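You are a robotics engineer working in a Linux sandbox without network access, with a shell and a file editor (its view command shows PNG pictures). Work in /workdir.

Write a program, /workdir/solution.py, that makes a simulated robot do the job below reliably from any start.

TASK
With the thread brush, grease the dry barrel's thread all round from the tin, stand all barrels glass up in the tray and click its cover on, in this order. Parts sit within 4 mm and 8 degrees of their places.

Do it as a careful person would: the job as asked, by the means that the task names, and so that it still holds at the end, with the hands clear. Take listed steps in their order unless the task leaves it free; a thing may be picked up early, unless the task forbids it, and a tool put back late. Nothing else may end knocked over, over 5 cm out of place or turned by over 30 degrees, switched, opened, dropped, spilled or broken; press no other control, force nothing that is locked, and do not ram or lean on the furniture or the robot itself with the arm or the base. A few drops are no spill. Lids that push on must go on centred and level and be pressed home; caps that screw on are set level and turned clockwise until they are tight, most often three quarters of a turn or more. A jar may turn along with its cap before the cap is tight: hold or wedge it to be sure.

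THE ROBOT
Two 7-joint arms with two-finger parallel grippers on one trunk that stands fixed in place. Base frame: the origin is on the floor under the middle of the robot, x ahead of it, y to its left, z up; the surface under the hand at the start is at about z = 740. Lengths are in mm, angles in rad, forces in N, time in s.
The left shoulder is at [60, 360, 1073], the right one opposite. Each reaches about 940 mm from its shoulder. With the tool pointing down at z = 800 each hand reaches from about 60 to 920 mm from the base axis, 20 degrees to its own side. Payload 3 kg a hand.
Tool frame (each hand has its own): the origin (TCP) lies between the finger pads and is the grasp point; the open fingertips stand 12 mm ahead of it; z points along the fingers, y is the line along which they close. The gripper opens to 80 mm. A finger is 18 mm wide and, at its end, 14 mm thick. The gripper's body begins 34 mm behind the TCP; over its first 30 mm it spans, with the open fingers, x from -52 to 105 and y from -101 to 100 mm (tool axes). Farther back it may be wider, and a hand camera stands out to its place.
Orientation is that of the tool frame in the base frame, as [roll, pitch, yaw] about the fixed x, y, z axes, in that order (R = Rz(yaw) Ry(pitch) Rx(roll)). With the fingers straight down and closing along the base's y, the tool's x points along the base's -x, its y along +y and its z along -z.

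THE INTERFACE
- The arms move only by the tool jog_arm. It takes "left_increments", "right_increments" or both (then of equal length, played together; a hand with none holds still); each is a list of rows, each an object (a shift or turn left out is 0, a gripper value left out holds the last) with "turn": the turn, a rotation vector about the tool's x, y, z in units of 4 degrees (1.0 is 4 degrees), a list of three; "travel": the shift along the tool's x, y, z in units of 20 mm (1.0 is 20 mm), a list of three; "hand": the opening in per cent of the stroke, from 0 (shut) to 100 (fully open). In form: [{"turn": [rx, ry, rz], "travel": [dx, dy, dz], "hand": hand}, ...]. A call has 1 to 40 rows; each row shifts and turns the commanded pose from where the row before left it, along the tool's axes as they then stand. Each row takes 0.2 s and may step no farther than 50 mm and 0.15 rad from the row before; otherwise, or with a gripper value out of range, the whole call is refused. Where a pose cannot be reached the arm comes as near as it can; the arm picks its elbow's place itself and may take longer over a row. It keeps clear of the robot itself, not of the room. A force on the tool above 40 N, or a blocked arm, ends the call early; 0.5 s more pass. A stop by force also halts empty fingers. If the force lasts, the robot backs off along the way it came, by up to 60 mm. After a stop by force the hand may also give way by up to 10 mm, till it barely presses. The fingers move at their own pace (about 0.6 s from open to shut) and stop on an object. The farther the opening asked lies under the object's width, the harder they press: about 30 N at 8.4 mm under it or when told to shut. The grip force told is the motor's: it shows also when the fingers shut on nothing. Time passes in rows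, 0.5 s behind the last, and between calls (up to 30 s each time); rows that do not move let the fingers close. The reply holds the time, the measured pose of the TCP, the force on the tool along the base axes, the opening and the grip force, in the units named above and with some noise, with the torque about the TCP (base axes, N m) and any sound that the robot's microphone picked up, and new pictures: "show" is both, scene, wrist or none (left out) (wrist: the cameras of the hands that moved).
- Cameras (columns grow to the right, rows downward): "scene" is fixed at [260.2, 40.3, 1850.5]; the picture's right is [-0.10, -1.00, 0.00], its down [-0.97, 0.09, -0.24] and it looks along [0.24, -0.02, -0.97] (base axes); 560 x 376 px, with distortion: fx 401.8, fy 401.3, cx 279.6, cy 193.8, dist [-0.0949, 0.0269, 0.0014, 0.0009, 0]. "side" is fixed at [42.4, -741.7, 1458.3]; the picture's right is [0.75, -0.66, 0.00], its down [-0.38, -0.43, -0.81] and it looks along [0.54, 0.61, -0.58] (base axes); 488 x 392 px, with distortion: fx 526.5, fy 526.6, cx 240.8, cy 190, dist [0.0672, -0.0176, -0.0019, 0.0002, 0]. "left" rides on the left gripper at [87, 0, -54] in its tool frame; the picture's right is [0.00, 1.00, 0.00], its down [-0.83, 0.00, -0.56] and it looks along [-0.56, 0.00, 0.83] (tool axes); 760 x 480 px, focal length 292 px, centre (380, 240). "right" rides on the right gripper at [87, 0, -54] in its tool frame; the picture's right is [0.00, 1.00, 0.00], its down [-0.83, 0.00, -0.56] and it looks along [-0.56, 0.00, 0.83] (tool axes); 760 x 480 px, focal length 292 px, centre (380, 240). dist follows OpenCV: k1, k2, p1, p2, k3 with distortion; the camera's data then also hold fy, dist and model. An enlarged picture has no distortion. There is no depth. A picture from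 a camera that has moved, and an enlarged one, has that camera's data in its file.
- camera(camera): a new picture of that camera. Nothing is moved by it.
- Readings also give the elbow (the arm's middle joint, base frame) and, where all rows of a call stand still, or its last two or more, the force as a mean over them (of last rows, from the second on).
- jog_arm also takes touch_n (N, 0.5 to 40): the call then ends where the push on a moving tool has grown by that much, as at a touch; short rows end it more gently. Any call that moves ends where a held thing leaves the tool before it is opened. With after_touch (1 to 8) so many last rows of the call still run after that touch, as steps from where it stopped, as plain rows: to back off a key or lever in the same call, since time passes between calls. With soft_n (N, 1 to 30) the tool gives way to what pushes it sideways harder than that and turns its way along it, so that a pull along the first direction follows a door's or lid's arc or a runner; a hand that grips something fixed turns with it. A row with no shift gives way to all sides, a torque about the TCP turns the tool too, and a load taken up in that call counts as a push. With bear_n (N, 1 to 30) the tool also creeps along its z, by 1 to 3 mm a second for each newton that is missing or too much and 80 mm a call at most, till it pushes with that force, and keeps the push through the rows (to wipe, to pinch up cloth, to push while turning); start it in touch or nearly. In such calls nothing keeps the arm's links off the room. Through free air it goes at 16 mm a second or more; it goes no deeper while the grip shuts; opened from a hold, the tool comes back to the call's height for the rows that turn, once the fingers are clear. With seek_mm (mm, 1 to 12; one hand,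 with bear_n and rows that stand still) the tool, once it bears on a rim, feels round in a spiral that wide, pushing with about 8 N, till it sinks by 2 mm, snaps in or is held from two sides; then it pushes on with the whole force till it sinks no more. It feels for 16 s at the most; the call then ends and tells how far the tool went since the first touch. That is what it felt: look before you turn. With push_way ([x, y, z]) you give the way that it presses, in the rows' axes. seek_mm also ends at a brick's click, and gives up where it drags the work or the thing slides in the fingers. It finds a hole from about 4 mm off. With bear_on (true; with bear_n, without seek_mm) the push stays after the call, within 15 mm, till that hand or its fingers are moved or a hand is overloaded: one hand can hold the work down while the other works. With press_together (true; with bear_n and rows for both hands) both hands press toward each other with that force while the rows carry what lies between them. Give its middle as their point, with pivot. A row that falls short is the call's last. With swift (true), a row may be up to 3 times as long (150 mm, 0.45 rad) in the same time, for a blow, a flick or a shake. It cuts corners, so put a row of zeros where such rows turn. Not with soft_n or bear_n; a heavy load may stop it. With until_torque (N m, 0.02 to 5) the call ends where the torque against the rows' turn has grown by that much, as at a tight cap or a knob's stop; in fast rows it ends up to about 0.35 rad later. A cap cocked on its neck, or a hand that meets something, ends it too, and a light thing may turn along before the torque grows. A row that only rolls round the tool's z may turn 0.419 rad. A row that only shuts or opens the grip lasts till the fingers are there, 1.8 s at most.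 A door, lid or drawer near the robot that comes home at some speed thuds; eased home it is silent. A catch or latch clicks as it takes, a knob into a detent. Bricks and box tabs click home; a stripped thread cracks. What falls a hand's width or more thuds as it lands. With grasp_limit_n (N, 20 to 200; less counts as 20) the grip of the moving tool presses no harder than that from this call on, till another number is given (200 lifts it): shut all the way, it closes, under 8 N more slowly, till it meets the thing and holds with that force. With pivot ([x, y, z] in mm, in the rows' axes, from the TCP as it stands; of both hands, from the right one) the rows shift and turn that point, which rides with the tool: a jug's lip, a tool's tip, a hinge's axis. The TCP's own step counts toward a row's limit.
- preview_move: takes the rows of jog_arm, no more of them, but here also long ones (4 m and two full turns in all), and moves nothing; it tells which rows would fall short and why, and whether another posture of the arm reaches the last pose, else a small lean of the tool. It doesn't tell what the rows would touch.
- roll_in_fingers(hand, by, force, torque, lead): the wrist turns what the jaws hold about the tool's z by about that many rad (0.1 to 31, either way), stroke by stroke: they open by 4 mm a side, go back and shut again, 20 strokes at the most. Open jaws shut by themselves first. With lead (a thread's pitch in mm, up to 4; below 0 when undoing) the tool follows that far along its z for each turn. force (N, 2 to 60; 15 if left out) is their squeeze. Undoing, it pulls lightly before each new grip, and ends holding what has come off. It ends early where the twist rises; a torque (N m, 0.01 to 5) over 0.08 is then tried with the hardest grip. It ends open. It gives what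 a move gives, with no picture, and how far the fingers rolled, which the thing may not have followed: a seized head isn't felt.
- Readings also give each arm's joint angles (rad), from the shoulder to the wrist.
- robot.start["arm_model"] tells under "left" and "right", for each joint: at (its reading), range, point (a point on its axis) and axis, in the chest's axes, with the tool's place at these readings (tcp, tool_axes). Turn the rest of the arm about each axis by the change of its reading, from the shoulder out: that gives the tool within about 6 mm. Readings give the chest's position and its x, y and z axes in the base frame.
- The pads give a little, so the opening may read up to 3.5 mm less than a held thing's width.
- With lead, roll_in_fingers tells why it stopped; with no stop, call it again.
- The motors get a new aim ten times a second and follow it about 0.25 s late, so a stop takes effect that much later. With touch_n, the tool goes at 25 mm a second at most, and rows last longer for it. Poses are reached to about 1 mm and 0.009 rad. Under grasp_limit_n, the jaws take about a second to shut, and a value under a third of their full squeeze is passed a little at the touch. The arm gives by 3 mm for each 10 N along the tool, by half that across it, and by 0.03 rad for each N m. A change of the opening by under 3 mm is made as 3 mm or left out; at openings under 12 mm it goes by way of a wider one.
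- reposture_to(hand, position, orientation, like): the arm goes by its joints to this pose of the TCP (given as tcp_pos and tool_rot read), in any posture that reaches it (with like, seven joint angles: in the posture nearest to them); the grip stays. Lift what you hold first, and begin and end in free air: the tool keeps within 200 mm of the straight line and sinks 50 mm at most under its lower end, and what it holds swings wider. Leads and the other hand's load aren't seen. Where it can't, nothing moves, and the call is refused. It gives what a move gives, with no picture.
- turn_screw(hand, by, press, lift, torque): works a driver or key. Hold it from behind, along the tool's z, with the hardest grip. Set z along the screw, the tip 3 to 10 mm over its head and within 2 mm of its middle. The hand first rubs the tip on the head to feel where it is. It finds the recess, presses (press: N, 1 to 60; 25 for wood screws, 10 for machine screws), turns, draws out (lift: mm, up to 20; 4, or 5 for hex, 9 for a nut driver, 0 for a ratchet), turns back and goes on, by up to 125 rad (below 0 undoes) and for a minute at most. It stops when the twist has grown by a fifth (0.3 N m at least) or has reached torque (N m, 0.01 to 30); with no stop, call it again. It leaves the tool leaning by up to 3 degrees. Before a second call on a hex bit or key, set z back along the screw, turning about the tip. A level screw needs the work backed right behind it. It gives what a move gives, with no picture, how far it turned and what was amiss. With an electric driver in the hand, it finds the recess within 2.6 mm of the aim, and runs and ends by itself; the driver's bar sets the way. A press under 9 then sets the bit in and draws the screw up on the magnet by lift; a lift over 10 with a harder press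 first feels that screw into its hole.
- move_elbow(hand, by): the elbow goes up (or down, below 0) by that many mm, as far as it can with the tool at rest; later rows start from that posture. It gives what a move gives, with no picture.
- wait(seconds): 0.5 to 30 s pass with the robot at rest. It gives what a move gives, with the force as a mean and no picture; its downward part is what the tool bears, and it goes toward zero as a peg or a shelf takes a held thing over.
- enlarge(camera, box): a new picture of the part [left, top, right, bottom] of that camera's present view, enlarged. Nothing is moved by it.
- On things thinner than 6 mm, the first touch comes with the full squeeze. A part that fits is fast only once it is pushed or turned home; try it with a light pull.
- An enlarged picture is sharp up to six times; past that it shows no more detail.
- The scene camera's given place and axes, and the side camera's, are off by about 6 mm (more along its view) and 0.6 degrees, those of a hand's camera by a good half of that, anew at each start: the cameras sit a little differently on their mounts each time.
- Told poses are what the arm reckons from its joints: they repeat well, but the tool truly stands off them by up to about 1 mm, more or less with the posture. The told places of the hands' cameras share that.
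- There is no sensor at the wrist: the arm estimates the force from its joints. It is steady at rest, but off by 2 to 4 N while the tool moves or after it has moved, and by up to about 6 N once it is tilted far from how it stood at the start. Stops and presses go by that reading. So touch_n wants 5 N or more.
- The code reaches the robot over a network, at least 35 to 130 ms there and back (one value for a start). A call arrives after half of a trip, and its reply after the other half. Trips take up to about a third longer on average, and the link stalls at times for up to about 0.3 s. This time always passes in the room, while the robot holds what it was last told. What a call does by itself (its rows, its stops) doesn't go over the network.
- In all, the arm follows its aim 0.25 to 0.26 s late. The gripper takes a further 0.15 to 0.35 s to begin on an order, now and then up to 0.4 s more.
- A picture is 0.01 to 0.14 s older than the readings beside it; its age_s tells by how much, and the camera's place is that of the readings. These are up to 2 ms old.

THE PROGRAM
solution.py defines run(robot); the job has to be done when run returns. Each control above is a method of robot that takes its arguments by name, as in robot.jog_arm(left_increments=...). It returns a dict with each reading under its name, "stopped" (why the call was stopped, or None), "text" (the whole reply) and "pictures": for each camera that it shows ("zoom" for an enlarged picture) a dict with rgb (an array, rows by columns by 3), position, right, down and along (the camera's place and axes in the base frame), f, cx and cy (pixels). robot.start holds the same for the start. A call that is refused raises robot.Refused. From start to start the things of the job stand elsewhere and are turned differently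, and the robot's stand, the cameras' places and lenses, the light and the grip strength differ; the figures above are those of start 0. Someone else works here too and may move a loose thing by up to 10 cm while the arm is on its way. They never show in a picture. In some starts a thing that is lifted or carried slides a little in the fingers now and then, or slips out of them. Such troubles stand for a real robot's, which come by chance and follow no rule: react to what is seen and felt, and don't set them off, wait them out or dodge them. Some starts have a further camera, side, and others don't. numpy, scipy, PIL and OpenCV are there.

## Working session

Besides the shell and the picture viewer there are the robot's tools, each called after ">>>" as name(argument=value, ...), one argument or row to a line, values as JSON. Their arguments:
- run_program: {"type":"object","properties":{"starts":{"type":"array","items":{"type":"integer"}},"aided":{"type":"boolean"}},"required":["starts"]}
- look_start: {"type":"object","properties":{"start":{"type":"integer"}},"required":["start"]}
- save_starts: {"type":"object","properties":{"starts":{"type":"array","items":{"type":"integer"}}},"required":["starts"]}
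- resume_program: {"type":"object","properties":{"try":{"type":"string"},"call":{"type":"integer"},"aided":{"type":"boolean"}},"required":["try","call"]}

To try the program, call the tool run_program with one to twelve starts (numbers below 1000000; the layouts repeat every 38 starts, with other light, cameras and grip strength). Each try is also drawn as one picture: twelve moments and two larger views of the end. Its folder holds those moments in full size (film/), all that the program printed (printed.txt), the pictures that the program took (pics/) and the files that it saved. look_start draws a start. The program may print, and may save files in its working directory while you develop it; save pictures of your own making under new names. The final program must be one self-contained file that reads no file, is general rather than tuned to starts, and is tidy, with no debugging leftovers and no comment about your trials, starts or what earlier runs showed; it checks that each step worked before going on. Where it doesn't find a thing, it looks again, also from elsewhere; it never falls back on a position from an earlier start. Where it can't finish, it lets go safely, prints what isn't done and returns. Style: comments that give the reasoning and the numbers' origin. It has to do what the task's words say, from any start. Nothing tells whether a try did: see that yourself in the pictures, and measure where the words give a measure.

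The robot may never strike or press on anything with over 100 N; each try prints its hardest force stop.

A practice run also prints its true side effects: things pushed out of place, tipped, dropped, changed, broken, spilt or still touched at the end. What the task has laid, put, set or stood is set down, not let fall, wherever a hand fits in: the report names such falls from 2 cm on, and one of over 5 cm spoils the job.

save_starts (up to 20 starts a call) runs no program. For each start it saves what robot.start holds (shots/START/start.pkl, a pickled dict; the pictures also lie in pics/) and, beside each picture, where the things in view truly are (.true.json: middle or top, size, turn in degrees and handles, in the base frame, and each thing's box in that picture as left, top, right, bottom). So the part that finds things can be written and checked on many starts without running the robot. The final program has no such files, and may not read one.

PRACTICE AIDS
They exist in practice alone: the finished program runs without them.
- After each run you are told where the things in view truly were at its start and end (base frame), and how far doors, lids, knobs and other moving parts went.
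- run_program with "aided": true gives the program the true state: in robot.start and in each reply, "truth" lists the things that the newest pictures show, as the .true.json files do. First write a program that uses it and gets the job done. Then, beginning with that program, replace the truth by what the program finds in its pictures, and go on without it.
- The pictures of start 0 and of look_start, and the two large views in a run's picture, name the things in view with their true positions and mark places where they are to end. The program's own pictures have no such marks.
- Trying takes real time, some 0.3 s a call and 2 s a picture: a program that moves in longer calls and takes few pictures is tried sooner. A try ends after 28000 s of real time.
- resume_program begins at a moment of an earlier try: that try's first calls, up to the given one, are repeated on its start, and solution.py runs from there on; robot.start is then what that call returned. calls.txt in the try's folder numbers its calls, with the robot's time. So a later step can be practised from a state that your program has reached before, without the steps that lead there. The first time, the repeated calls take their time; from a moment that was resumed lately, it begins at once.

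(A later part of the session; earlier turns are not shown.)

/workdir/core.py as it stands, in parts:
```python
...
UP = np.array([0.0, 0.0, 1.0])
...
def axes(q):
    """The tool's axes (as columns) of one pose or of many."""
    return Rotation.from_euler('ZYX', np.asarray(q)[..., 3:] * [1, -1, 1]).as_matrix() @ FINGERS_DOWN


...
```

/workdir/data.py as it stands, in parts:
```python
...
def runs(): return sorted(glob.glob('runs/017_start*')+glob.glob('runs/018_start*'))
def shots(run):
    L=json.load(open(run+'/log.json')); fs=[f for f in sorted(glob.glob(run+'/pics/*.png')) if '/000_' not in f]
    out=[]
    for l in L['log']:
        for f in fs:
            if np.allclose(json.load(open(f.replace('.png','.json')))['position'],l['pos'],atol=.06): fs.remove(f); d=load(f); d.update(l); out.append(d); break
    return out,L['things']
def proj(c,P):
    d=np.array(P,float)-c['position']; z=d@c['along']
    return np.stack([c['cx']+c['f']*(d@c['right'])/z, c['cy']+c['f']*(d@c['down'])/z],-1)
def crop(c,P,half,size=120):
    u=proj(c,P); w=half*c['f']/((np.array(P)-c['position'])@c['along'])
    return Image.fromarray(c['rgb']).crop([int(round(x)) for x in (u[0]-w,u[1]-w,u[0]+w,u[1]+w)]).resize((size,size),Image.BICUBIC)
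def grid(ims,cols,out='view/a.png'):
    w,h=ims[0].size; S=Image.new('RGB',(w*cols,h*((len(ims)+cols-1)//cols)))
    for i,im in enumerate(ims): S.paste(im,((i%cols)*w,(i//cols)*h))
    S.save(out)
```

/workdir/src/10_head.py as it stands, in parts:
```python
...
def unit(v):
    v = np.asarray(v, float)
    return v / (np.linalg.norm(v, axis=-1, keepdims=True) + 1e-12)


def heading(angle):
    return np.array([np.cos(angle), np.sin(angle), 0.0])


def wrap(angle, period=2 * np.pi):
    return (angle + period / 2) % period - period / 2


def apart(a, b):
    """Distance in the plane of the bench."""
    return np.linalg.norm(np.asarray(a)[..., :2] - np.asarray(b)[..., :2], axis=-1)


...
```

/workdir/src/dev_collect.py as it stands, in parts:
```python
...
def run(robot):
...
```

View /workdir/view/a.png

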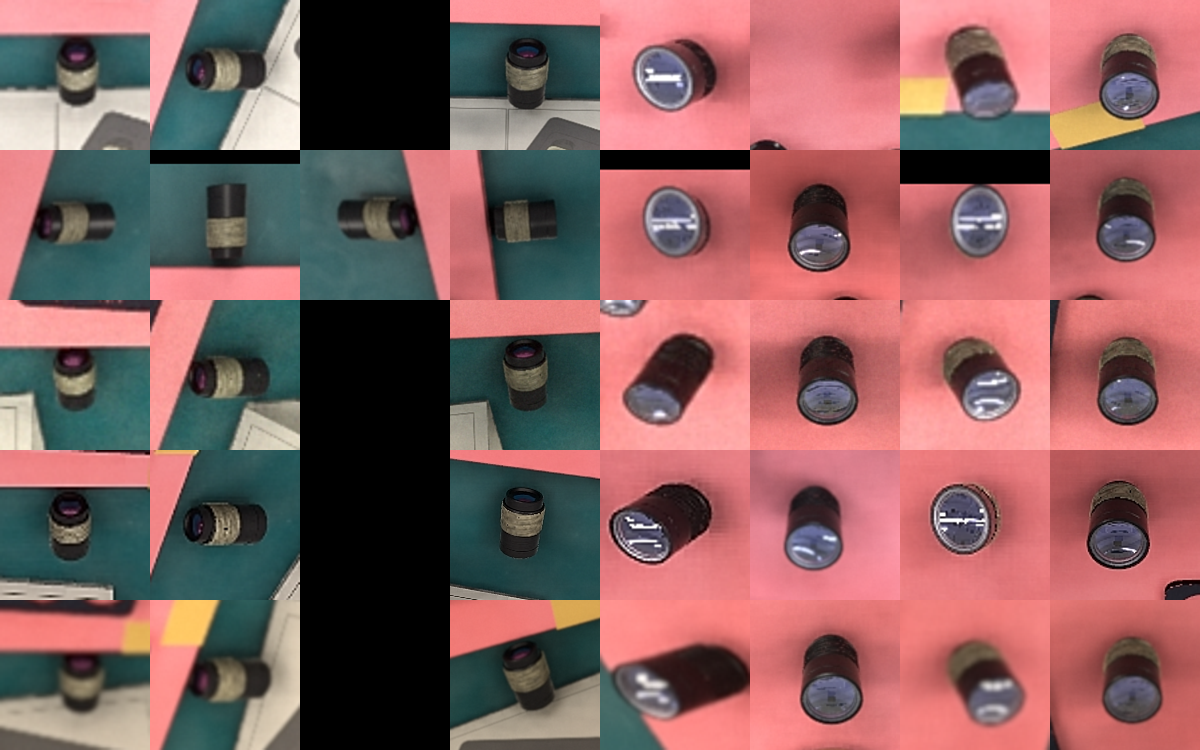

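```bash
cd /workdir; python3 - <<'E'
from data import *
def samp(s,P):
    u=np.round(proj(s,P)-.5).astype(int).reshape(-1,2); ok=(u[:,0]>0)&(u[:,0]<760)&(u[:,1]>0)&(u[:,1]<320)
    return s['rgb'][u[ok,1],u[ok,0]].astype(float)
rng=np.random.default_rng(0)
res={}
for r in runs():
    S,T=shots(r); N={t['name']:t for t in T}
    for s in S:
        if s['tag']!='survey': continue
        im=s['rgb'][:320].reshape(-1,3).astype(float); R,G,B=im.T
        d={}
        d['pink']=im[(R>1.4*G)&(R>140)&(B>.8*G)]; d['teal']=im[(G>1.5*R)&(B<1.25*G)&(G>40)]
        for t in T:
            c=np.array(t['centre']); v=s['position']-c; v[2]=0; D=np.linalg.norm(v); v/=D
            if t['name']=='finished barrel' and t['tilt']==0:
                d.setdefault('glass',[]).append(samp(s,c+[0,0,18]+rng.uniform(-5,5,(20,3))*[1,1,0]))
                if D>150:
                    d.setdefault('band',[]).append(samp(s,c+v*12+[0,0,-6])); d.setdefault('side',[]).append(samp(s,c+v*12+[0,0,10]))
            if t['name']=='grease tin': d['tin']=samp(s,c+[0,0,7]+rng.uniform(-12,12,(20,3))*[1,1,0])
            if 'blister' in t['name']: d['tray']=samp(s,c+[0,0,11]+rng.uniform(-30,30,(40,3))*[1,1,0])
            if 'cover' in t['name']: d['cover']=samp(s,c+[0,0,5]+rng.uniform(-30,30,(40,3))*[1,1,0])
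        for k in('glass','band','side'):
            if k in d: d[k]=np.concatenate(d[k])
        for k,v in d.items():
            if len(v)>0: res.setdefault(k,[]).append(np.median(v,0))
    for s in S:
        if s['tag']=='brush':
            c=np.array(N['thread brush']['centre']); Q=np.array([[dx,dy,0] for dx in range(-6,7) for dy in (-3,0,3)])
            for k,o,f in (('red',15,lambda v:v[:,0]/(v[:,1]+1)),('white',-35,lambda v:v[:,1]),('tuft',95,lambda v:v[:,1]-v[:,2])):
                v=samp(s,c+[0,o,0]+Q)
                if len(v): res.setdefault(k,[]).append(np.median(v[np.argsort(-f(v))[:9]],0))
for k,v in res.items():
    v=np.array(v); p=lambda x:np.percentile(x,[0,5,50,95,100])
    print(k.ljust(6),len(v),'max',p(v.max(1)).astype(int),'R/G',p(v[:,0]/v[:,1]),'B/G',p(v[:,2]/v[:,1]))
ims=[]
for r in runs()[:6]:
    S,T=shots(r)
    ims+=[Image.fromarray(s['rgb']).resize((316,200),Image.LANCZOS) for s in S if s['tag'] in('brush','tin','cover','tray')]
grid(ims[:16],4)
E
```

```text
pink   77 max [204 214 241 255 255] R/G [1.5  1.54 1.77 1.87 1.89] B/G [0.98 0.99 1.03 1.1  1.11]
teal   77 max [ 85  89 106 134 154] R/G [0.48 0.49 0.55 0.61 0.62] B/G [0.97 0.97 1.02 1.09 1.11]
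tray   66 max [ 14  22  43  60 118] R/G [0.94 0.96 1.04 1.14 1.19] B/G [0.93 1.   1.12 1.27 1.5 ]
glass  77 max [ 80  89 121 157 187] R/G [0.9  0.96 1.04 1.13 1.21] B/G [1.05 1.08 1.19 1.31 1.36]
band   77 max [ 24  63  87 114 128] R/G [1.07 1.14 1.25 1.44 4.9 ] B/G [0.7  0.76 0.83 0.95 1.17]
side   76 max [ 28  32  45  66 124] R/G [1.01 1.28 1.79 2.08 2.18] B/G [0.81 0.9  1.09 1.25 1.37]
cover  31 max [126 132 154 185 210] R/G [0.81 0.83 0.9  0.94 0.96] B/G [0.89 0.91 0.98 1.03 1.04]
tin    66 max [203 220 249 255 255] R/G [0.98 0.99 1.02 1.07 1.11] B/G [0.79 0.81 0.86 1.   1.  ]
red    11 max [203 211 231 249 250] R/G [3.04 3.21 3.79 4.25 4.31] B/G [0.94 0.94 0.99 1.05 1.06]
white  11 max [186 191 219 254 255] R/G [0.98 0.98 1.02 1.08 1.08] B/G [0.94 0.94 0.98 1.03 1.04]
tuft   11 max [206 214 234 255 255] R/G [1.07 1.13 1.23 1.32 1.34] B/G [0.55 0.56 0.59 0.71 0.75]
```

View /workdir/view/a.png

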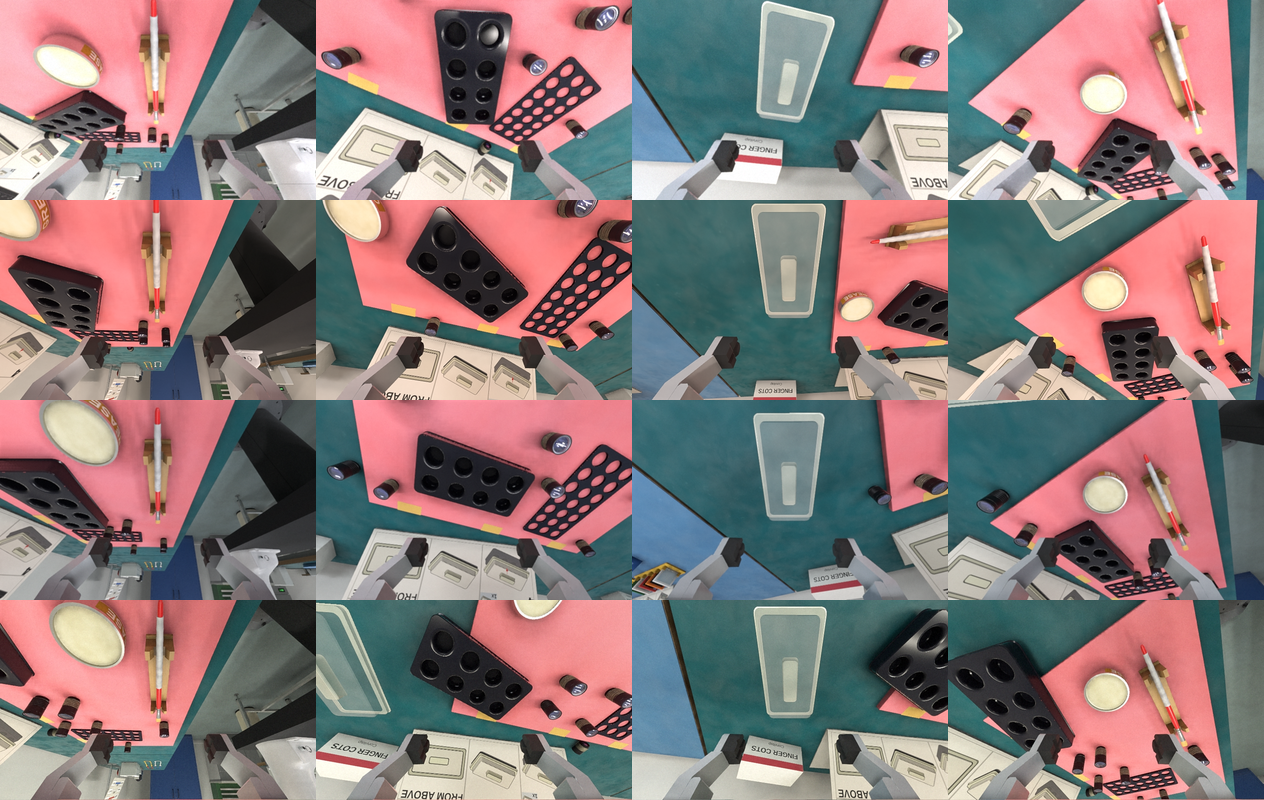

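```bash
cd /workdir
cat > src/30_shapes.py <<'E'
# --------------------------------------------------------------------------
# Shapes (mm), as measured in close pictures of the parts and of the hand
# --------------------------------------------------------------------------
BENCH = 740.0
MAT = BENCH + 12


def ring(radius, z, n=24):
    a = np.arange(n) * 2 * np.pi / n
    return np.stack([radius * np.cos(a), radius * np.sin(a), np.full(n, float(z))], 1)


def rounded(length, width, radius, z):
    """Outline of a rectangle with round corners."""
    a = (np.linspace(0, np.pi / 2, 5) + np.arange(4)[:, None] * np.pi / 2).ravel()
    x = np.repeat([1, -1, -1, 1], 5) * (length / 2 - radius) + radius * np.cos(a)
    y = np.repeat([1, 1, -1, -1], 5) * (width / 2 - radius) + radius * np.sin(a)
    return np.stack([x, y, np.full(20, float(z))], 1)


def lattice(xs, ys, zs):
    return np.stack(np.meshgrid(xs, ys, zs, indexing='ij'), -1).reshape(-1, 3).astype(float)


def placed(points, place, yaw=0.0):
    """Points given in a thing's own frame, for one place and yaw or for many."""
    c, s = np.cos(yaw)[..., None], np.sin(yaw)[..., None]
    x, y, z = points.T
    return np.stack([c * x - s * y, s * x + c * y, z + 0 * c], -1) + np.asarray(place)[..., None, :3]


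# A barrel: foot 0-5, thread 5-20, plain collar 20-36, glass on top; given about its middle.
BARREL_RADIUS, BARREL_HEIGHT = 12.0, 36.0
BARREL = np.vstack([ring(10, -18), ring(12, -13), ring(12, 18)])
TRAY = np.vstack([rounded(187.6, 98.4, 9.5, 0), rounded(187.6, 98.4, 9.5, 2), rounded(185.6, 95.7, 8.5, 21)])
TRAY_HEIGHT, POCKET_FLOOR = 22.0, 4.0
POCKETS = lattice([-67.5, -22.5, 22.5, 67.5], [-22.5, 22.5], [POCKET_FLOOR])
COVER = np.vstack([rounded(195.5, 105.2, 8.5, 0), rounded(191.3, 101.5, 8.5, 9.3), rounded(173.5, 83.3, 8, 29.4)])
RIDGE_TOP = 45.0
TIN = np.vstack([ring(30.5, 0, 32), ring(30.5, 20, 32)])
GREASE_LEVEL = 15.0
BRUSH_HALF, REST_HEIGHT = 105.0, 22.0


def hand_pieces(opening):
    """The hand as convex pieces in the tool frame; the fingers come first."""
    pieces = []
    for side in (-1, 1):
        inner = side * opening / 2
        pieces.append(lattice([-9, 9], [inner, inner + side * 14], [-6, 12]))
        pieces.append(np.vstack([lattice([-9, 9], [inner, inner + side * 15], [-6]),
                                 lattice([-11, 11], [inner, inner + side * 26], [-20, -36])]))
    return pieces + [lattice([-21, 21], [-101, 101], [-34, -100]), lattice([-52, -21], [-18, 18], [-46, -82]),
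                     np.array([[x, y, z] for x, z in ((92, -49), (105, -68), (85, -83), (71, -63), (21, -70))
                               for y in (-14.0, 14.0)]),
                     np.vstack([ring(46, -105, 8), ring(60, -260, 8)])]


E
cat > src/40_view.py <<'E'
# --------------------------------------------------------------------------
# Pictures
# --------------------------------------------------------------------------
def ramp(x, zero, one):
    return np.clip((x - zero) / (one - zero), 0, 1)


class View:
    """One picture of a hand camera, turned into maps of how much each pixel is of one kind."""

    def __init__(self, picture, arm):
        self.arm, self.f = arm, picture['f']
        self.centre = np.array([picture['cx'], picture['cy']]) - 0.5
        self.told_place = np.array(picture['position'], float)
        self.told_axes = np.array([picture['right'], picture['down'], picture['along']], float).T
        self.shape = picture['rgb'].shape[:2]
        self.hidden = np.zeros(self.shape, np.uint8)
        self.q = arm.measured()
        for piece in hand_pieces(arm.width())[:4]:
            self.paint(self.hidden, piece @ axes(self.q).T + self.q[:3], self.f / 30)

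        # The mat is pink and the bench teal: both have red and green far apart and blue level with
        # green, while the parts are close to grey. They also give this picture's cast and exposure.
        r, g, b = cv2.GaussianBlur(picture['rgb'].astype(np.float32), (0, 0), 0.7).transpose(2, 0, 1) + 1
        level = (b > 0.85 * g) & (b < 1.2 * g)
        pink = level & (r > 1.35 * g) & (r < 2.3 * g) & (r > 140)
        teal = level & (g > 1.4 * r) & (g > 45)

        def usual(values, otherwise):
            return float(np.median(values)) if len(values) > 2000 else otherwise
        b = b * 1.03 / usual((b / g)[pink | teal], 1.03)
        top = np.maximum(r, np.maximum(g, b))
        mat = ramp((r - g) / usual((r - g)[pink], 105), 0.1, 0.85)
        bench = ramp((g - r) / usual((g - r)[teal], 46), 0.1, 0.85)
        thing = 1 - np.maximum(mat, bench)
        self.maps = {
            'mat': mat * ramp(top, 90, 140) * ramp(b / g, 0.75, 0.9),
            'thing': thing,
            'dark': thing * ramp(top, 135, 75),
            'glass': thing * ramp(top, 45, 80) * np.maximum(ramp(b / g, 1.02, 1.13), ramp(b, 190, 240)),
            'yellow': ramp(b / g, 0.99, 0.86) * ramp(g, 30, 55),
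            'pale': ramp(np.minimum(r, g), 140, 185) * ramp(r / g, 1.35, 1.15),
            'film': ramp(r / g, 0.62, 0.8) * ramp(r / g, 1.15, 1.0) * ramp(g, 75, 105),
            'red': ramp(r / g, 2.1, 2.8) * ramp(r, 110, 160) * ramp(b / g, 1.5, 1.25),
        }

    def camera(self):
        error = self.arm.mount_error
        return (self.told_place + self.told_axes @ error[:3],
                self.told_axes @ Rotation.from_rotvec(np.radians(error[3:])).as_matrix())

    def pixels(self, points):
        place, frame = self.camera()
        d = (points - place) @ frame
        return self.centre + self.f * d[..., :2] / np.maximum(d[..., 2:], 1.0)

    def paint(self, mask, points, grow=0.0):
        """Mark the outline of a convex thing, grown by so many pixels."""
        u = self.pixels(points)[:, None] + ring(grow, 0, 8)[:, :2]
        cv2.fillConvexPoly(mask, cv2.convexHull(np.round(u.reshape(-1, 2).clip(-9e3, 9e3)).astype(np.int32)), 1)

    def sample(self, kind, points, ignore=None):
        """The map's values at points of the room; NaN where the picture does not show them."""
        image = np.where(self.hidden if ignore is None else self.hidden | ignore, np.nan, self.maps[kind])
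        u = self.pixels(points)
        return map_coordinates(image, [u[..., 1], u[..., 0]], order=1, cval=np.nan)


def mean(values, axis=0, otherwise=np.nan):
    """Mean of what was seen."""
    values = np.asarray(values)
    seen = np.sum(~np.isnan(values), axis)
    return np.where(seen > 0, np.nansum(values, axis) / np.maximum(seen, 1), otherwise)


# The part of the bench that the hands can work on, in cells of 2 mm.
CELL = 2.0
GRID = lattice(np.arange(280, 1060, CELL), np.arange(-760, 560, CELL), [0]).reshape(390, 660, 3)


def from_above(views, kind, z):
    """For each view, a map of the bench that is true for what lies at height z."""
    return np.array([view.sample(kind, GRID + z * UP) for view in views])


E
cat > t_util.py <<'E'
from data import *
import subprocess,time
subprocess.run('cat src/[0-9]*.py > core.py',shell=True)
exec(open('core.py').read())
class FakeArm:
    def __init__(s,name): s.name=name; s.mount_error=np.zeros(6); s.w=80
    def measured(s): return s.q
    def width(s): return s.w
def views_of(run):
    S,T=shots(run); A={h:FakeArm(h) for h in('left','right')}; V=[]
    for s in S:
        a=A[s['hand']]; a.q=np.array(s['q']); v=View(s,a); v.tag=s['tag']; v.s=s; V.append(v)
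    return V,T,A
def gray(m,sc=1.):
    m=np.nan_to_num(m,nan=.5); im=Image.fromarray((np.clip(m,0,1)*255).astype(np.uint8)[::-1,::-1]).convert('RGB')
    return im.resize((int(im.size[0]*sc),int(im.size[1]*sc)),Image.LANCZOS)
E
python3 - <<'E'
exec(open('t_util.py').read())
V,T,A=views_of('runs/018_start52'); V=[v for v in V if v.tag in('first','survey')]
t=time.time()
ims=[gray(mean(from_above(V,'mat',752)),.62),gray(np.nanmin(from_above(V,'thing',741),0),.62),gray(mean(from_above(V,'dark',773)),.62),
 gray(mean(from_above(V,'glass',788)),.62),gray(mean(from_above(V,'film',760)),.62),gray(mean(from_above(V,'red',775)),.62),gray(mean(from_above(V,'pale',770)),.62),gray(mean(from_above(V,'yellow',765)),.62)]
print(time.time()-t)
for v in V: v.maps['raw']=v.s['rgb'][...,1].astype(np.float32)/255
ims.append(gray(mean(from_above([V[4],V[7]],'raw',800)),.62))
grid(ims,3)
E
```

```text
0.9103219509124756<stdin>:4: RuntimeWarning: All-NaN slice encountered
```

View /workdir/view/a.png

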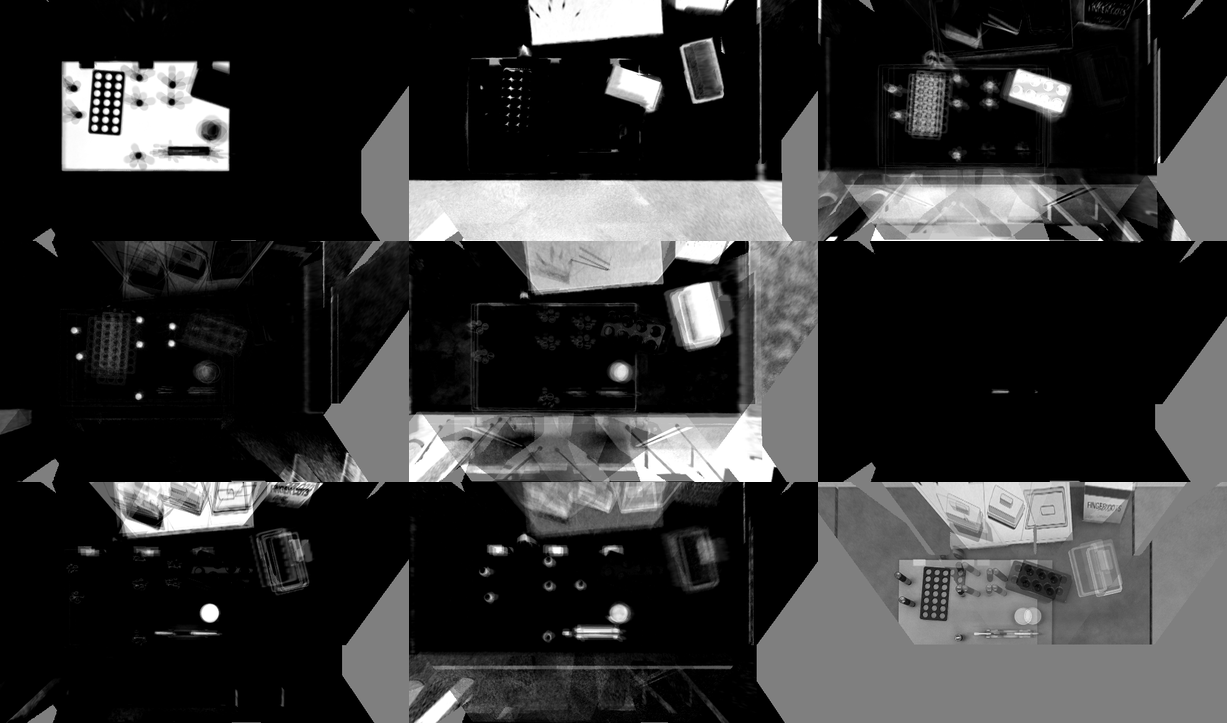

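```bash
cd /workdir; cat > src/50_find.py <<'E'
# --------------------------------------------------------------------------
# Finding things: a rough search in the maps from above, then a fit of the outline
# --------------------------------------------------------------------------
class Outline:
    """Edges found in a picture along the expected outline of a convex thing."""

    def __init__(self, view, points, kind, reach_mm):
        u = view.pixels(points)
        self.view = view
        self.scale = view.f / np.linalg.norm(points.mean(0) - view.told_place)
        corners = cv2.convexHull(u.astype(np.float32), returnPoints=False)[:, 0]
        loop = np.r_[corners, corners[0]]
        run = np.r_[0, np.cumsum(np.linalg.norm(np.diff(u[loop], axis=0), axis=1))]
        at = np.linspace(0, run[-1], int(np.clip(run[-1] / 3, 16, 90)), endpoint=False)
        leg = np.searchsorted(run, at, side='right') - 1
        first, second = loop[leg], loop[leg + 1]
        share = ((at - run[leg]) / np.diff(run)[leg])[:, None]
        middle = view.pixels(points[first] * (1 - share) + points[second] * share)
        normal = unit((u[second] - u[first])[:, ::-1] * [1, -1])
        normal *= np.sign(np.sum((middle - u.mean(0)) * normal, 1, keepdims=True))

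        # The edge is where the map falls most steeply going outward, over a span that outlasts blur.
        span = max(1.5, view.f / 400)
        steps = np.arange(-1, 1.001, 0.05) * max(reach_mm * self.scale, 2.0)
        along = middle[:, None] + steps[:, None] * normal[:, None]
        fall = view.read(kind, along - span * normal[:, None]) - view.read(kind, along + span * normal[:, None])
        seen = ~np.isnan(fall).any(1)
        fall = np.nan_to_num(fall)
        best = fall.argmax(1)
        peak = fall.max(1)
        near = np.abs(steps - steps[best][:, None]) <= span + steps[1] - steps[0]
        weight = np.maximum(fall - 0.7 * peak[:, None], 0) * near + 1e-9
        offset = np.sum(weight * steps, 1) / weight.sum(1)
        good = seen & (peak > 0.25) & (best > 0) & (best < len(steps) - 1)
        self.count, self.seen = len(at), seen.sum()
        self.first, self.second, self.share, self.normal = first[good], second[good], share[good], normal[good]
        self.found = (middle + offset[:, None] * normal)[good]

    def misses(self, points):
        """How many pixels the found edges lie outside this outline."""
        u = self.view.pixels(points[self.first] * (1 - self.share) + points[self.second] * self.share)
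        return np.sum((self.found - u) * self.normal, 1)


def fit(outlines_of, start, slack, kind='thing', reaches=(6, 3, 1.5)):
    """Adjust numbers so that outlines lie on the edges; outlines_of(numbers) lists (view, points).

    slack is how far each number may plausibly be from its start. One more unknown takes up what
    blur and sharpening add to every outline. Also returns the share of the outline confirmed."""
    start, slack = np.r_[start, 0.0], np.r_[slack, 0.3]
    x = start.copy()
    for reach in reaches:
        found = [Outline(view, points, kind, reach) for view, points in outlines_of(x[:-1])]

        def misses(x):
            return np.concatenate([o.misses(points) - x[-1] for o, (_, points) in zip(found, outlines_of(x[:-1]))])
        tolerance = np.concatenate([np.full(len(o.found), max(0.4, o.scale * reach / 8)) for o in found])

        def cost(x):
            r = misses(x) / tolerance
            return np.r_[np.sign(r) * np.sqrt(np.log1p(r * r)), (x - start) / slack]
        x = least_squares(cost, x, x_scale=slack, max_nfev=12).x
    close = np.concatenate([np.full(len(o.found), max(1.0, 0.7 * o.scale)) for o in found])
    whole = max(sum(o.seen for o in found), 0.5 * sum(o.count for o in found))
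    return x[:-1], np.sum(np.abs(misses(x)) < close) / whole


class Thing:
    """A thing that lies flat: place is the middle of its underside."""

    def __init__(self, shape, place, yaw=0.0, kind='thing'):
        self.shape, self.place, self.yaw, self.kind = shape, np.array(place, float), yaw, kind

    def at(self, points):
        return placed(np.atleast_2d(points), self.place, self.yaw)

    def own(self, points):
        """Points of the room in the thing's own frame."""
        d = np.asarray(points) - self.place
        c, s = np.cos(self.yaw), np.sin(self.yaw)
        return np.stack([c * d[..., 0] + s * d[..., 1], c * d[..., 1] - s * d[..., 0], d[..., 2]], -1)

    def distance(self, points, half=None, height=None):
        """Distance of points from the box round the thing, below 0 inside it."""
        half = self.shape[:, :2].max(0) if half is None else half
        d = self.own(points)
        d = np.concatenate([np.abs(d[..., :2]) - half, d[..., 2:] - (height or self.shape[:, 2].max())], -1)
        return np.linalg.norm(np.maximum(d, 0), axis=-1) + np.minimum(d.max(-1), 0)

    def refine(self, views):
        """Fit place and yaw; they are kept only if half the outline is confirmed."""
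        def outlines_of(x):
            return [(view, placed(self.shape, np.r_[x[:2], self.place[2]], x[2])) for view in views]
        x, confirmed = fit(outlines_of, np.r_[self.place[:2], self.yaw], [8, 8, 0.1], self.kind)
        self.confirmed = confirmed
        if confirmed > 0.5:
            self.place[:2], self.yaw = x[:2], x[2]
        return confirmed > 0.5


def frame_of(axis):
    """Axes whose third is the given one."""
    x = unit(np.cross([0.31, 0.57, 0.76], axis))
    return np.stack([x, np.cross(axis, x), axis], -1)


class Barrel:
    """place is the middle; axis points from the foot to the glass."""

    def __init__(self, place, axis):
        self.place, self.axis, self.dry = np.array(place, float), np.array(axis, float), False

    @property
    def upright(self):
        return self.axis[2] > 0.9

    @property
    def lying(self):
        return abs(self.axis[2]) < 0.5

    def points(self):
        return BARREL @ frame_of(self.axis).T + self.place

    def distance(self, points):
        d = points - self.place
        along = d @ self.axis
        d = np.stack([np.linalg.norm(d - along[..., None] * self.axis, axis=-1) - BARREL_RADIUS,
                      np.abs(along) - BARREL_HEIGHT / 2], -1)
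        return np.linalg.norm(np.maximum(d, 0), axis=-1) + np.minimum(d.max(-1), 0)

    def varied(self, x):
        return Barrel(self.place + [x[0], x[1], 0], Rotation.from_rotvec(x[2] * UP).apply(self.axis))

    def refine(self, views):
        x, confirmed = fit(lambda x: [(view, self.varied(x).points()) for view in views], [0, 0, 0], [5, 5, 0.2])
        new = self.varied(x)
        self.confirmed, self.likeness = confirmed, barrel_likeness(views, new.place, new.axis)
        if confirmed < 0.3 or self.likeness < 0.45:
            return False
        self.place, self.axis = new.place, new.axis
        return True


def side_points(view, place, axis, heights, angles=(-0.7, 0, 0.7)):
    """Points on the side of barrels that faces the camera, and how squarely it is seen."""
    sight = unit(view.told_place - place)
    facing = sight - axis * np.sum(sight * axis, -1, keepdims=True)
    front = unit(facing)
    across = np.cross(axis, front)
    points = [place + h * axis + BARREL_RADIUS * (front * np.cos(a) + across * np.sin(a))
              for h in heights for a in angles]
    return np.array(points), np.linalg.norm(facing, axis=-1), front, across


def greasiness(views, place, axis):
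    """How yellow the thread is: a greased one is tan, a dry one black."""
    total = weight = 1e-9
    for view in views:
        points, square, _, _ = side_points(view, place, axis, (-9, -6, -3))
        value = mean(view.sample('yellow', points))
        if not np.isnan(value):
            w = ramp(square, 0.35, 0.6) / np.sum((view.told_place - place) ** 2)
            total, weight = total + 1e5 * w * value, weight + 1e5 * w
    return total / weight


def barrel_likeness(views, place, axis, explained=None):
    """0 to 1 for barrels in these poses: filled outline, dark collar, glass, free ground all round."""
    scores = []
    for i, view in enumerate(views):
        def seen(kind, points, otherwise=np.nan):
            return mean(view.sample(kind, np.array(points), explained and explained[i]), 0, otherwise)
        collar, square, front, across = side_points(view, place, axis, (7, 13))
        thread = side_points(view, place, axis, (-10, -3))[0]
        sight = unit(view.told_place - place)
        end_on = np.sum(sight * axis, -1)
        face = [place + 18 * axis + 5.5 * d for d in (front, -front, across, -across)]
        lengthwise = np.cross(across, sight)
        lengthwise = lengthwise * (18 * square + BARREL_RADIUS * np.abs(end_on) + 5)[..., None]
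        around = [place + h * axis + s * 17 * across for h in (-11, 0, 11) for s in (-1, 1)]
        around += [place + s * lengthwise + t * 4 * across for s in (-1, 1) for t in (-1, 1)]
        filled = seen('thing', [*collar, *thread, *face])
        dark = 1 - ramp(square, 0.2, 0.5) * (1 - seen('dark', collar, 0.5))
        glass = 1 - ramp(end_on, 0.2, 0.5) * (1 - ramp(seen('glass', face, 0.3), 0.1, 0.6))
        free = 1 - seen('thing', around, 0.5)
        scores.append(filled ** 2 * (0.2 + 0.8 * dark) * (0.2 + 0.8 * glass) * (0.4 + 0.6 * free))
    return mean(scores, 0, 0.0)


def cells(mask):
    return GRID[mask]


def smoothed(image, size_mm):
    return cv2.blur(np.nan_to_num(image).astype(np.float32), (int(size_mm / CELL) | 1,) * 2)


def find_mat(views):
    """The mat as a Thing, or None."""
    mask = (mean(from_above(views, 'mat', MAT), 0, 0.0) > 0.6).astype(np.uint8)
    count, labels, stats, _ = cv2.connectedComponentsWithStats(mask)
    if count < 2 or stats[1:, 4].max() * CELL ** 2 < 40000:
        return None
    points = cells(labels == 1 + stats[1:, 4].argmax())[:, :2].astype(np.float32)
    middle, size, angle = cv2.minAreaRect(points)
    return Thing(rounded(size[0] + CELL, size[1] + CELL, 0.1, 12), (*middle, BENCH), np.radians(angle))


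def best_patch(inside, outside, outline, yaws):
    """(score, place, yaw) of the outline that is best filled in one map and bordered in another."""
    inside, outside = (np.nan_to_num(m[::2, ::2], nan=0.4).astype(np.float32) for m in (inside, outside))
    half = int(np.linalg.norm(outline[:, :2], axis=1).max() / (2 * CELL)) + 6
    best = (0.0, None, 0.0)
    for yaw in yaws:
        kernel = np.zeros((2 * half + 1,) * 2, np.uint8)
        corners = placed(outline, np.zeros(3), yaw)[:, 1::-1] / (2 * CELL) + half
        cv2.fillConvexPoly(kernel, np.round(corners).astype(np.int32), 1)
        border = cv2.dilate(kernel, np.ones((9, 9))) - cv2.dilate(kernel, np.ones((3, 3)))
        score = (cv2.filter2D(inside, -1, kernel / kernel.sum())
                 * cv2.filter2D(outside, -1, border / border.sum()))
        i, j = np.unravel_index(score.argmax(), score.shape)
        best = max(best, (score[i, j], GRID[2 * i, 2 * j], yaw), key=lambda b: b[0])
    return best


def find_thing(views, shape, level, kind, outline_kind, mat, round_one=False):
    """Search on the mat and on the bench for a flat thing whose top, level mm up, is of one kind."""
    outline = shape[shape[:, 2] == shape[:, 2].max()]
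    found = []
    for ground in (MAT, BENCH):
        inside = mean(from_above(views, kind, ground + level))
        outside = 1 - mean(from_above(views, outline_kind, ground + level))
        score, place, yaw = best_patch(inside, outside, outline, [0.0] if round_one else np.arange(0, np.pi, 0.07))
        if score > 0.3:
            thing = Thing(shape, place + UP * ground_under(mat, place), yaw, outline_kind)
            thing.score = score
            if thing.refine(views):
                found.append(thing)
    return max(found, key=lambda t: t.confirmed, default=None)


def ground_under(mat, place):
    flat = np.asarray(place) * [1, 1, 0]
    return np.where(mat.distance(flat) < 4, MAT, BENCH)


def find_barrels(views, mat, taken):
    """Barrels in any pose outside the cells marked as taken, the best first."""
    ground = ground_under(mat, GRID)
    filled = mean([view.sample('thing', GRID + (ground + 14)[..., None] * UP) for view in views])
    open_cells = (smoothed(filled, 10) > 0.7) & ~taken
    spots, floor = cells(open_cells), ground[open_cells]
    coarse = np.all(spots[:, :2] % (2 * CELL) == 0, axis=1)
    places = [spots + (floor + 18)[:, None] * UP]
    axis = [np.tile(UP, (len(spots), 1))]
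    for direction in [heading(a) for a in np.arange(16) * np.pi / 8] + [-UP]:
        places.append((spots + (floor + (18 if direction[2] else 12))[:, None] * UP)[coarse])
        axis.append(np.tile(direction, (coarse.sum(), 1)))
    places, axis = np.vstack(places), np.vstack(axis)

    # What one barrel explains in the pictures is no evidence for another.
    explained = [np.zeros(view.shape, np.uint8) for view in views]
    barrels = []
    while len(places):
        score = barrel_likeness(views, places, axis, explained)
        best = score.argmax()
        if score[best] < 0.5:
            break
        barrel = Barrel(places[best], axis[best])
        barrel.score = score[best]
        if barrel.lying:
            barrel = max(barrel, Barrel(barrel.place, -barrel.axis), key=lambda b: greasiness(views, b.place, b.axis))
            barrel.score = score[best]
        barrel.refine(views)
        barrels.append(barrel)
        for view, mask in zip(views, explained):
            view.paint(mask, barrel.points(), 1.5)
        keep = (score > 0.35) & (apart(places, barrel.place) > 22)
        places, axis = places[keep], axis[keep]
    return barrels


def calibrate(arm, views, barrels):
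    """Find how this hand's camera sits on its mount from how the barrels shift between views."""
    standing = [b for b in barrels if b.upright]

    def outlines_of(x):
        arm.mount_error = x[:6]
        return [(view, b.points() + [*shift, 0]) for b, shift in zip(standing, x[6:].reshape(-1, 2))
                for view in views if view.arm is arm]
    start = np.zeros(6 + 2 * len(standing))
    x, confirmed = fit(outlines_of, start, np.r_[3, 3, 5, 0.4, 0.4, 0.4, np.full(2 * len(standing), 4.0)],
                       reaches=(8, 4, 2))
    arm.mount_error = x[:6]
    return confirmed


E
python3 - <<'E'
s=open('/workdir/src/40_view.py').read()
s=s.replace('''    def sample(self, kind, points, ignore=None):
        """The map's values at points of the room; NaN where the picture does not show them."""
        image = np.where(self.hidden if ignore is None else self.hidden | ignore, np.nan, self.maps[kind])
        u = self.pixels(points)
        return map_coordinates(image, [u[..., 1], u[..., 0]], order=1, cval=np.nan)
''','''    def read(self, kind, u, ignore=None):
        """A map's values at pixels; NaN off the picture and behind the hand."""
        image = np.where(self.hidden if ignore is None else self.hidden | ignore, np.nan, self.maps[kind])
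        return map_coordinates(image, [u[..., 1], u[..., 0]], order=1, cval=np.nan)

    def sample(self, kind, points, ignore=None):
        return self.read(kind, self.pixels(points), ignore)
''')
open('/workdir/src/40_view.py','w').write(s)
E
cat > t_find.py <<'E'
exec(open('t_util.py').read())
import sys,pickle,warnings
def err(th,t,per=180): return np.r_[th.place[:2]-t['centre'][:2],wrap(np.degrees(th.yaw)-t['yaw'],per)].round(1)
for r in runs()[int(sys.argv[1]):int(sys.argv[2])]:
    VV,T,A=views_of(r); V=[v for v in VV if v.tag in('first','survey')]; N={t['name']:t for t in T}
    t0=time.time(); mat=find_mat(V)
    tray=find_thing(V,TRAY,21,'dark','thing',mat)
    taken=(tray.distance(GRID)<8)|(mat.distance(GRID)>110)|(GRID[...,0]<mat.at(mat.shape)[:,0].min()-35)
    t1=time.time(); B=find_barrels(V,mat,taken); t2=time.time()
    c=[calibrate(A[h],V,B) for h in A]; t3=time.time()
    print(r,'mat',mat.place[:2].round(),mat.shape.max(0)[:2]*2,'t',round(t1-t0,1),round(t2-t1,1),round(t3-t2,1),'cal',np.round(c,2),A['left'].mount_error.round(2),A['right'].mount_error.round(2))
    tray.refine(V); tin=find_thing(V,TIN,17,'pale','thing',mat,True); cov=find_thing(V,COVER,15,'film','film',mat)
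    print('  ',[(k,th and (err(th,N[n]).tolist(),round(float(th.score),2),round(float(th.confirmed),2))) for k,th,n in(('tray',tray,'small blister tray'),('tin',tin,'grease tin'),('cov',cov,'small clear cover'))])
    TB=[t for t in VV[1].s['truth']+VV[4].s['truth']+VV[0].s['truth'] if 'barrel' in t['name']]; o=[];E=[]
    for b in B:
        b.refine(V); t=min(TB,key=lambda t:apart(t['centre'],b.place)); e=b.place-t['centre']; E.append(e)
        o.append(f"{t['name'][0]}{'U' if b.upright else 'L' if b.lying else 'X'}{'' if b.upright else b.axis.round(1)} s{b.score:.2f} g{greasiness(V,b.place,b.axis):.2f}"+('' if np.abs(e).max()<3 else ' ERR'+str(e.round())))
    print('  ',len(B),' | '.join(o),np.median(E,0).round(1))
    pickle.dump({h:A[h].mount_error for h in A},open(r+'/cal.pkl','wb'))
E
python3 t_find.py 0 2
```

```text
Traceback (most recent call last):
  File "/workdir/t_find.py", line 8, in <module>
    taken=(tray.distance(GRID)<8)|(mat.distance(GRID)>110)|(GRID[...,0]<mat.at(mat.shape)[:,0].min()-35)
           ^^^^^^^^^^^^^
AttributeError: 'NoneType' object has no attribute 'distance'
```

```bash
cd /workdir; cat > t_dbg.py <<'E'
exec(open('t_util.py').read())
VV,T,A=views_of(runs()[0]); V=[v for v in VV if v.tag in('first','survey')]
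mat=find_mat(V); print(mat.place,mat.yaw,mat.shape.max(0))
inside=mean(from_above(V,'dark',773)); outside=1-mean(from_above(V,'thing',773))
s,p,y=best_patch(inside,outside,TRAY[-20:],np.arange(0,np.pi,.07)); print(s,p,np.degrees(y))
th=Thing(TRAY,p+UP*752,y); print(th.refine(V),th.confirmed,th.place,np.degrees(th.yaw))
ims=[]
for v in (V[1],V[2],V[4]):
    o=Outline(v,th.at(TRAY),'thing',6); u=v.pixels(th.place).astype(int); k=3
    im=cv2.resize((v.maps['thing']*200).astype(np.uint8),None,fx=k,fy=k,interpolation=cv2.INTER_LINEAR); im=np.dstack([im]*3).copy()
    for f in o.found: cv2.circle(im,tuple(((f+.5)*k).astype(int).tolist()),2,(255,0,0),-1)
    print(o.count,o.seen,len(o.found),np.percentile(o.misses(th.at(TRAY)),[10,50,90]))
    ims.append(Image.fromarray(im).crop((u[0]*k-210,u[1]*k-210,u[0]*k+210,u[1]*k+210)))
grid(ims,3)
E
python3 t_dbg.py
```

```text
[683.  93. 740.] 1.5707963267948966 [270. 178.  12.]
0.7476166 [732.  60.   0.] 32.0856365273261
False 0.42568542568542567 [732.  60. 752.] 32.0856365273261
90 90 87 [-3.26 -1.31  0.7 ]
90 83 73 [-3.34 -1.21  1.56]
90 90 73 [-3.97  0.27  3.59]
```

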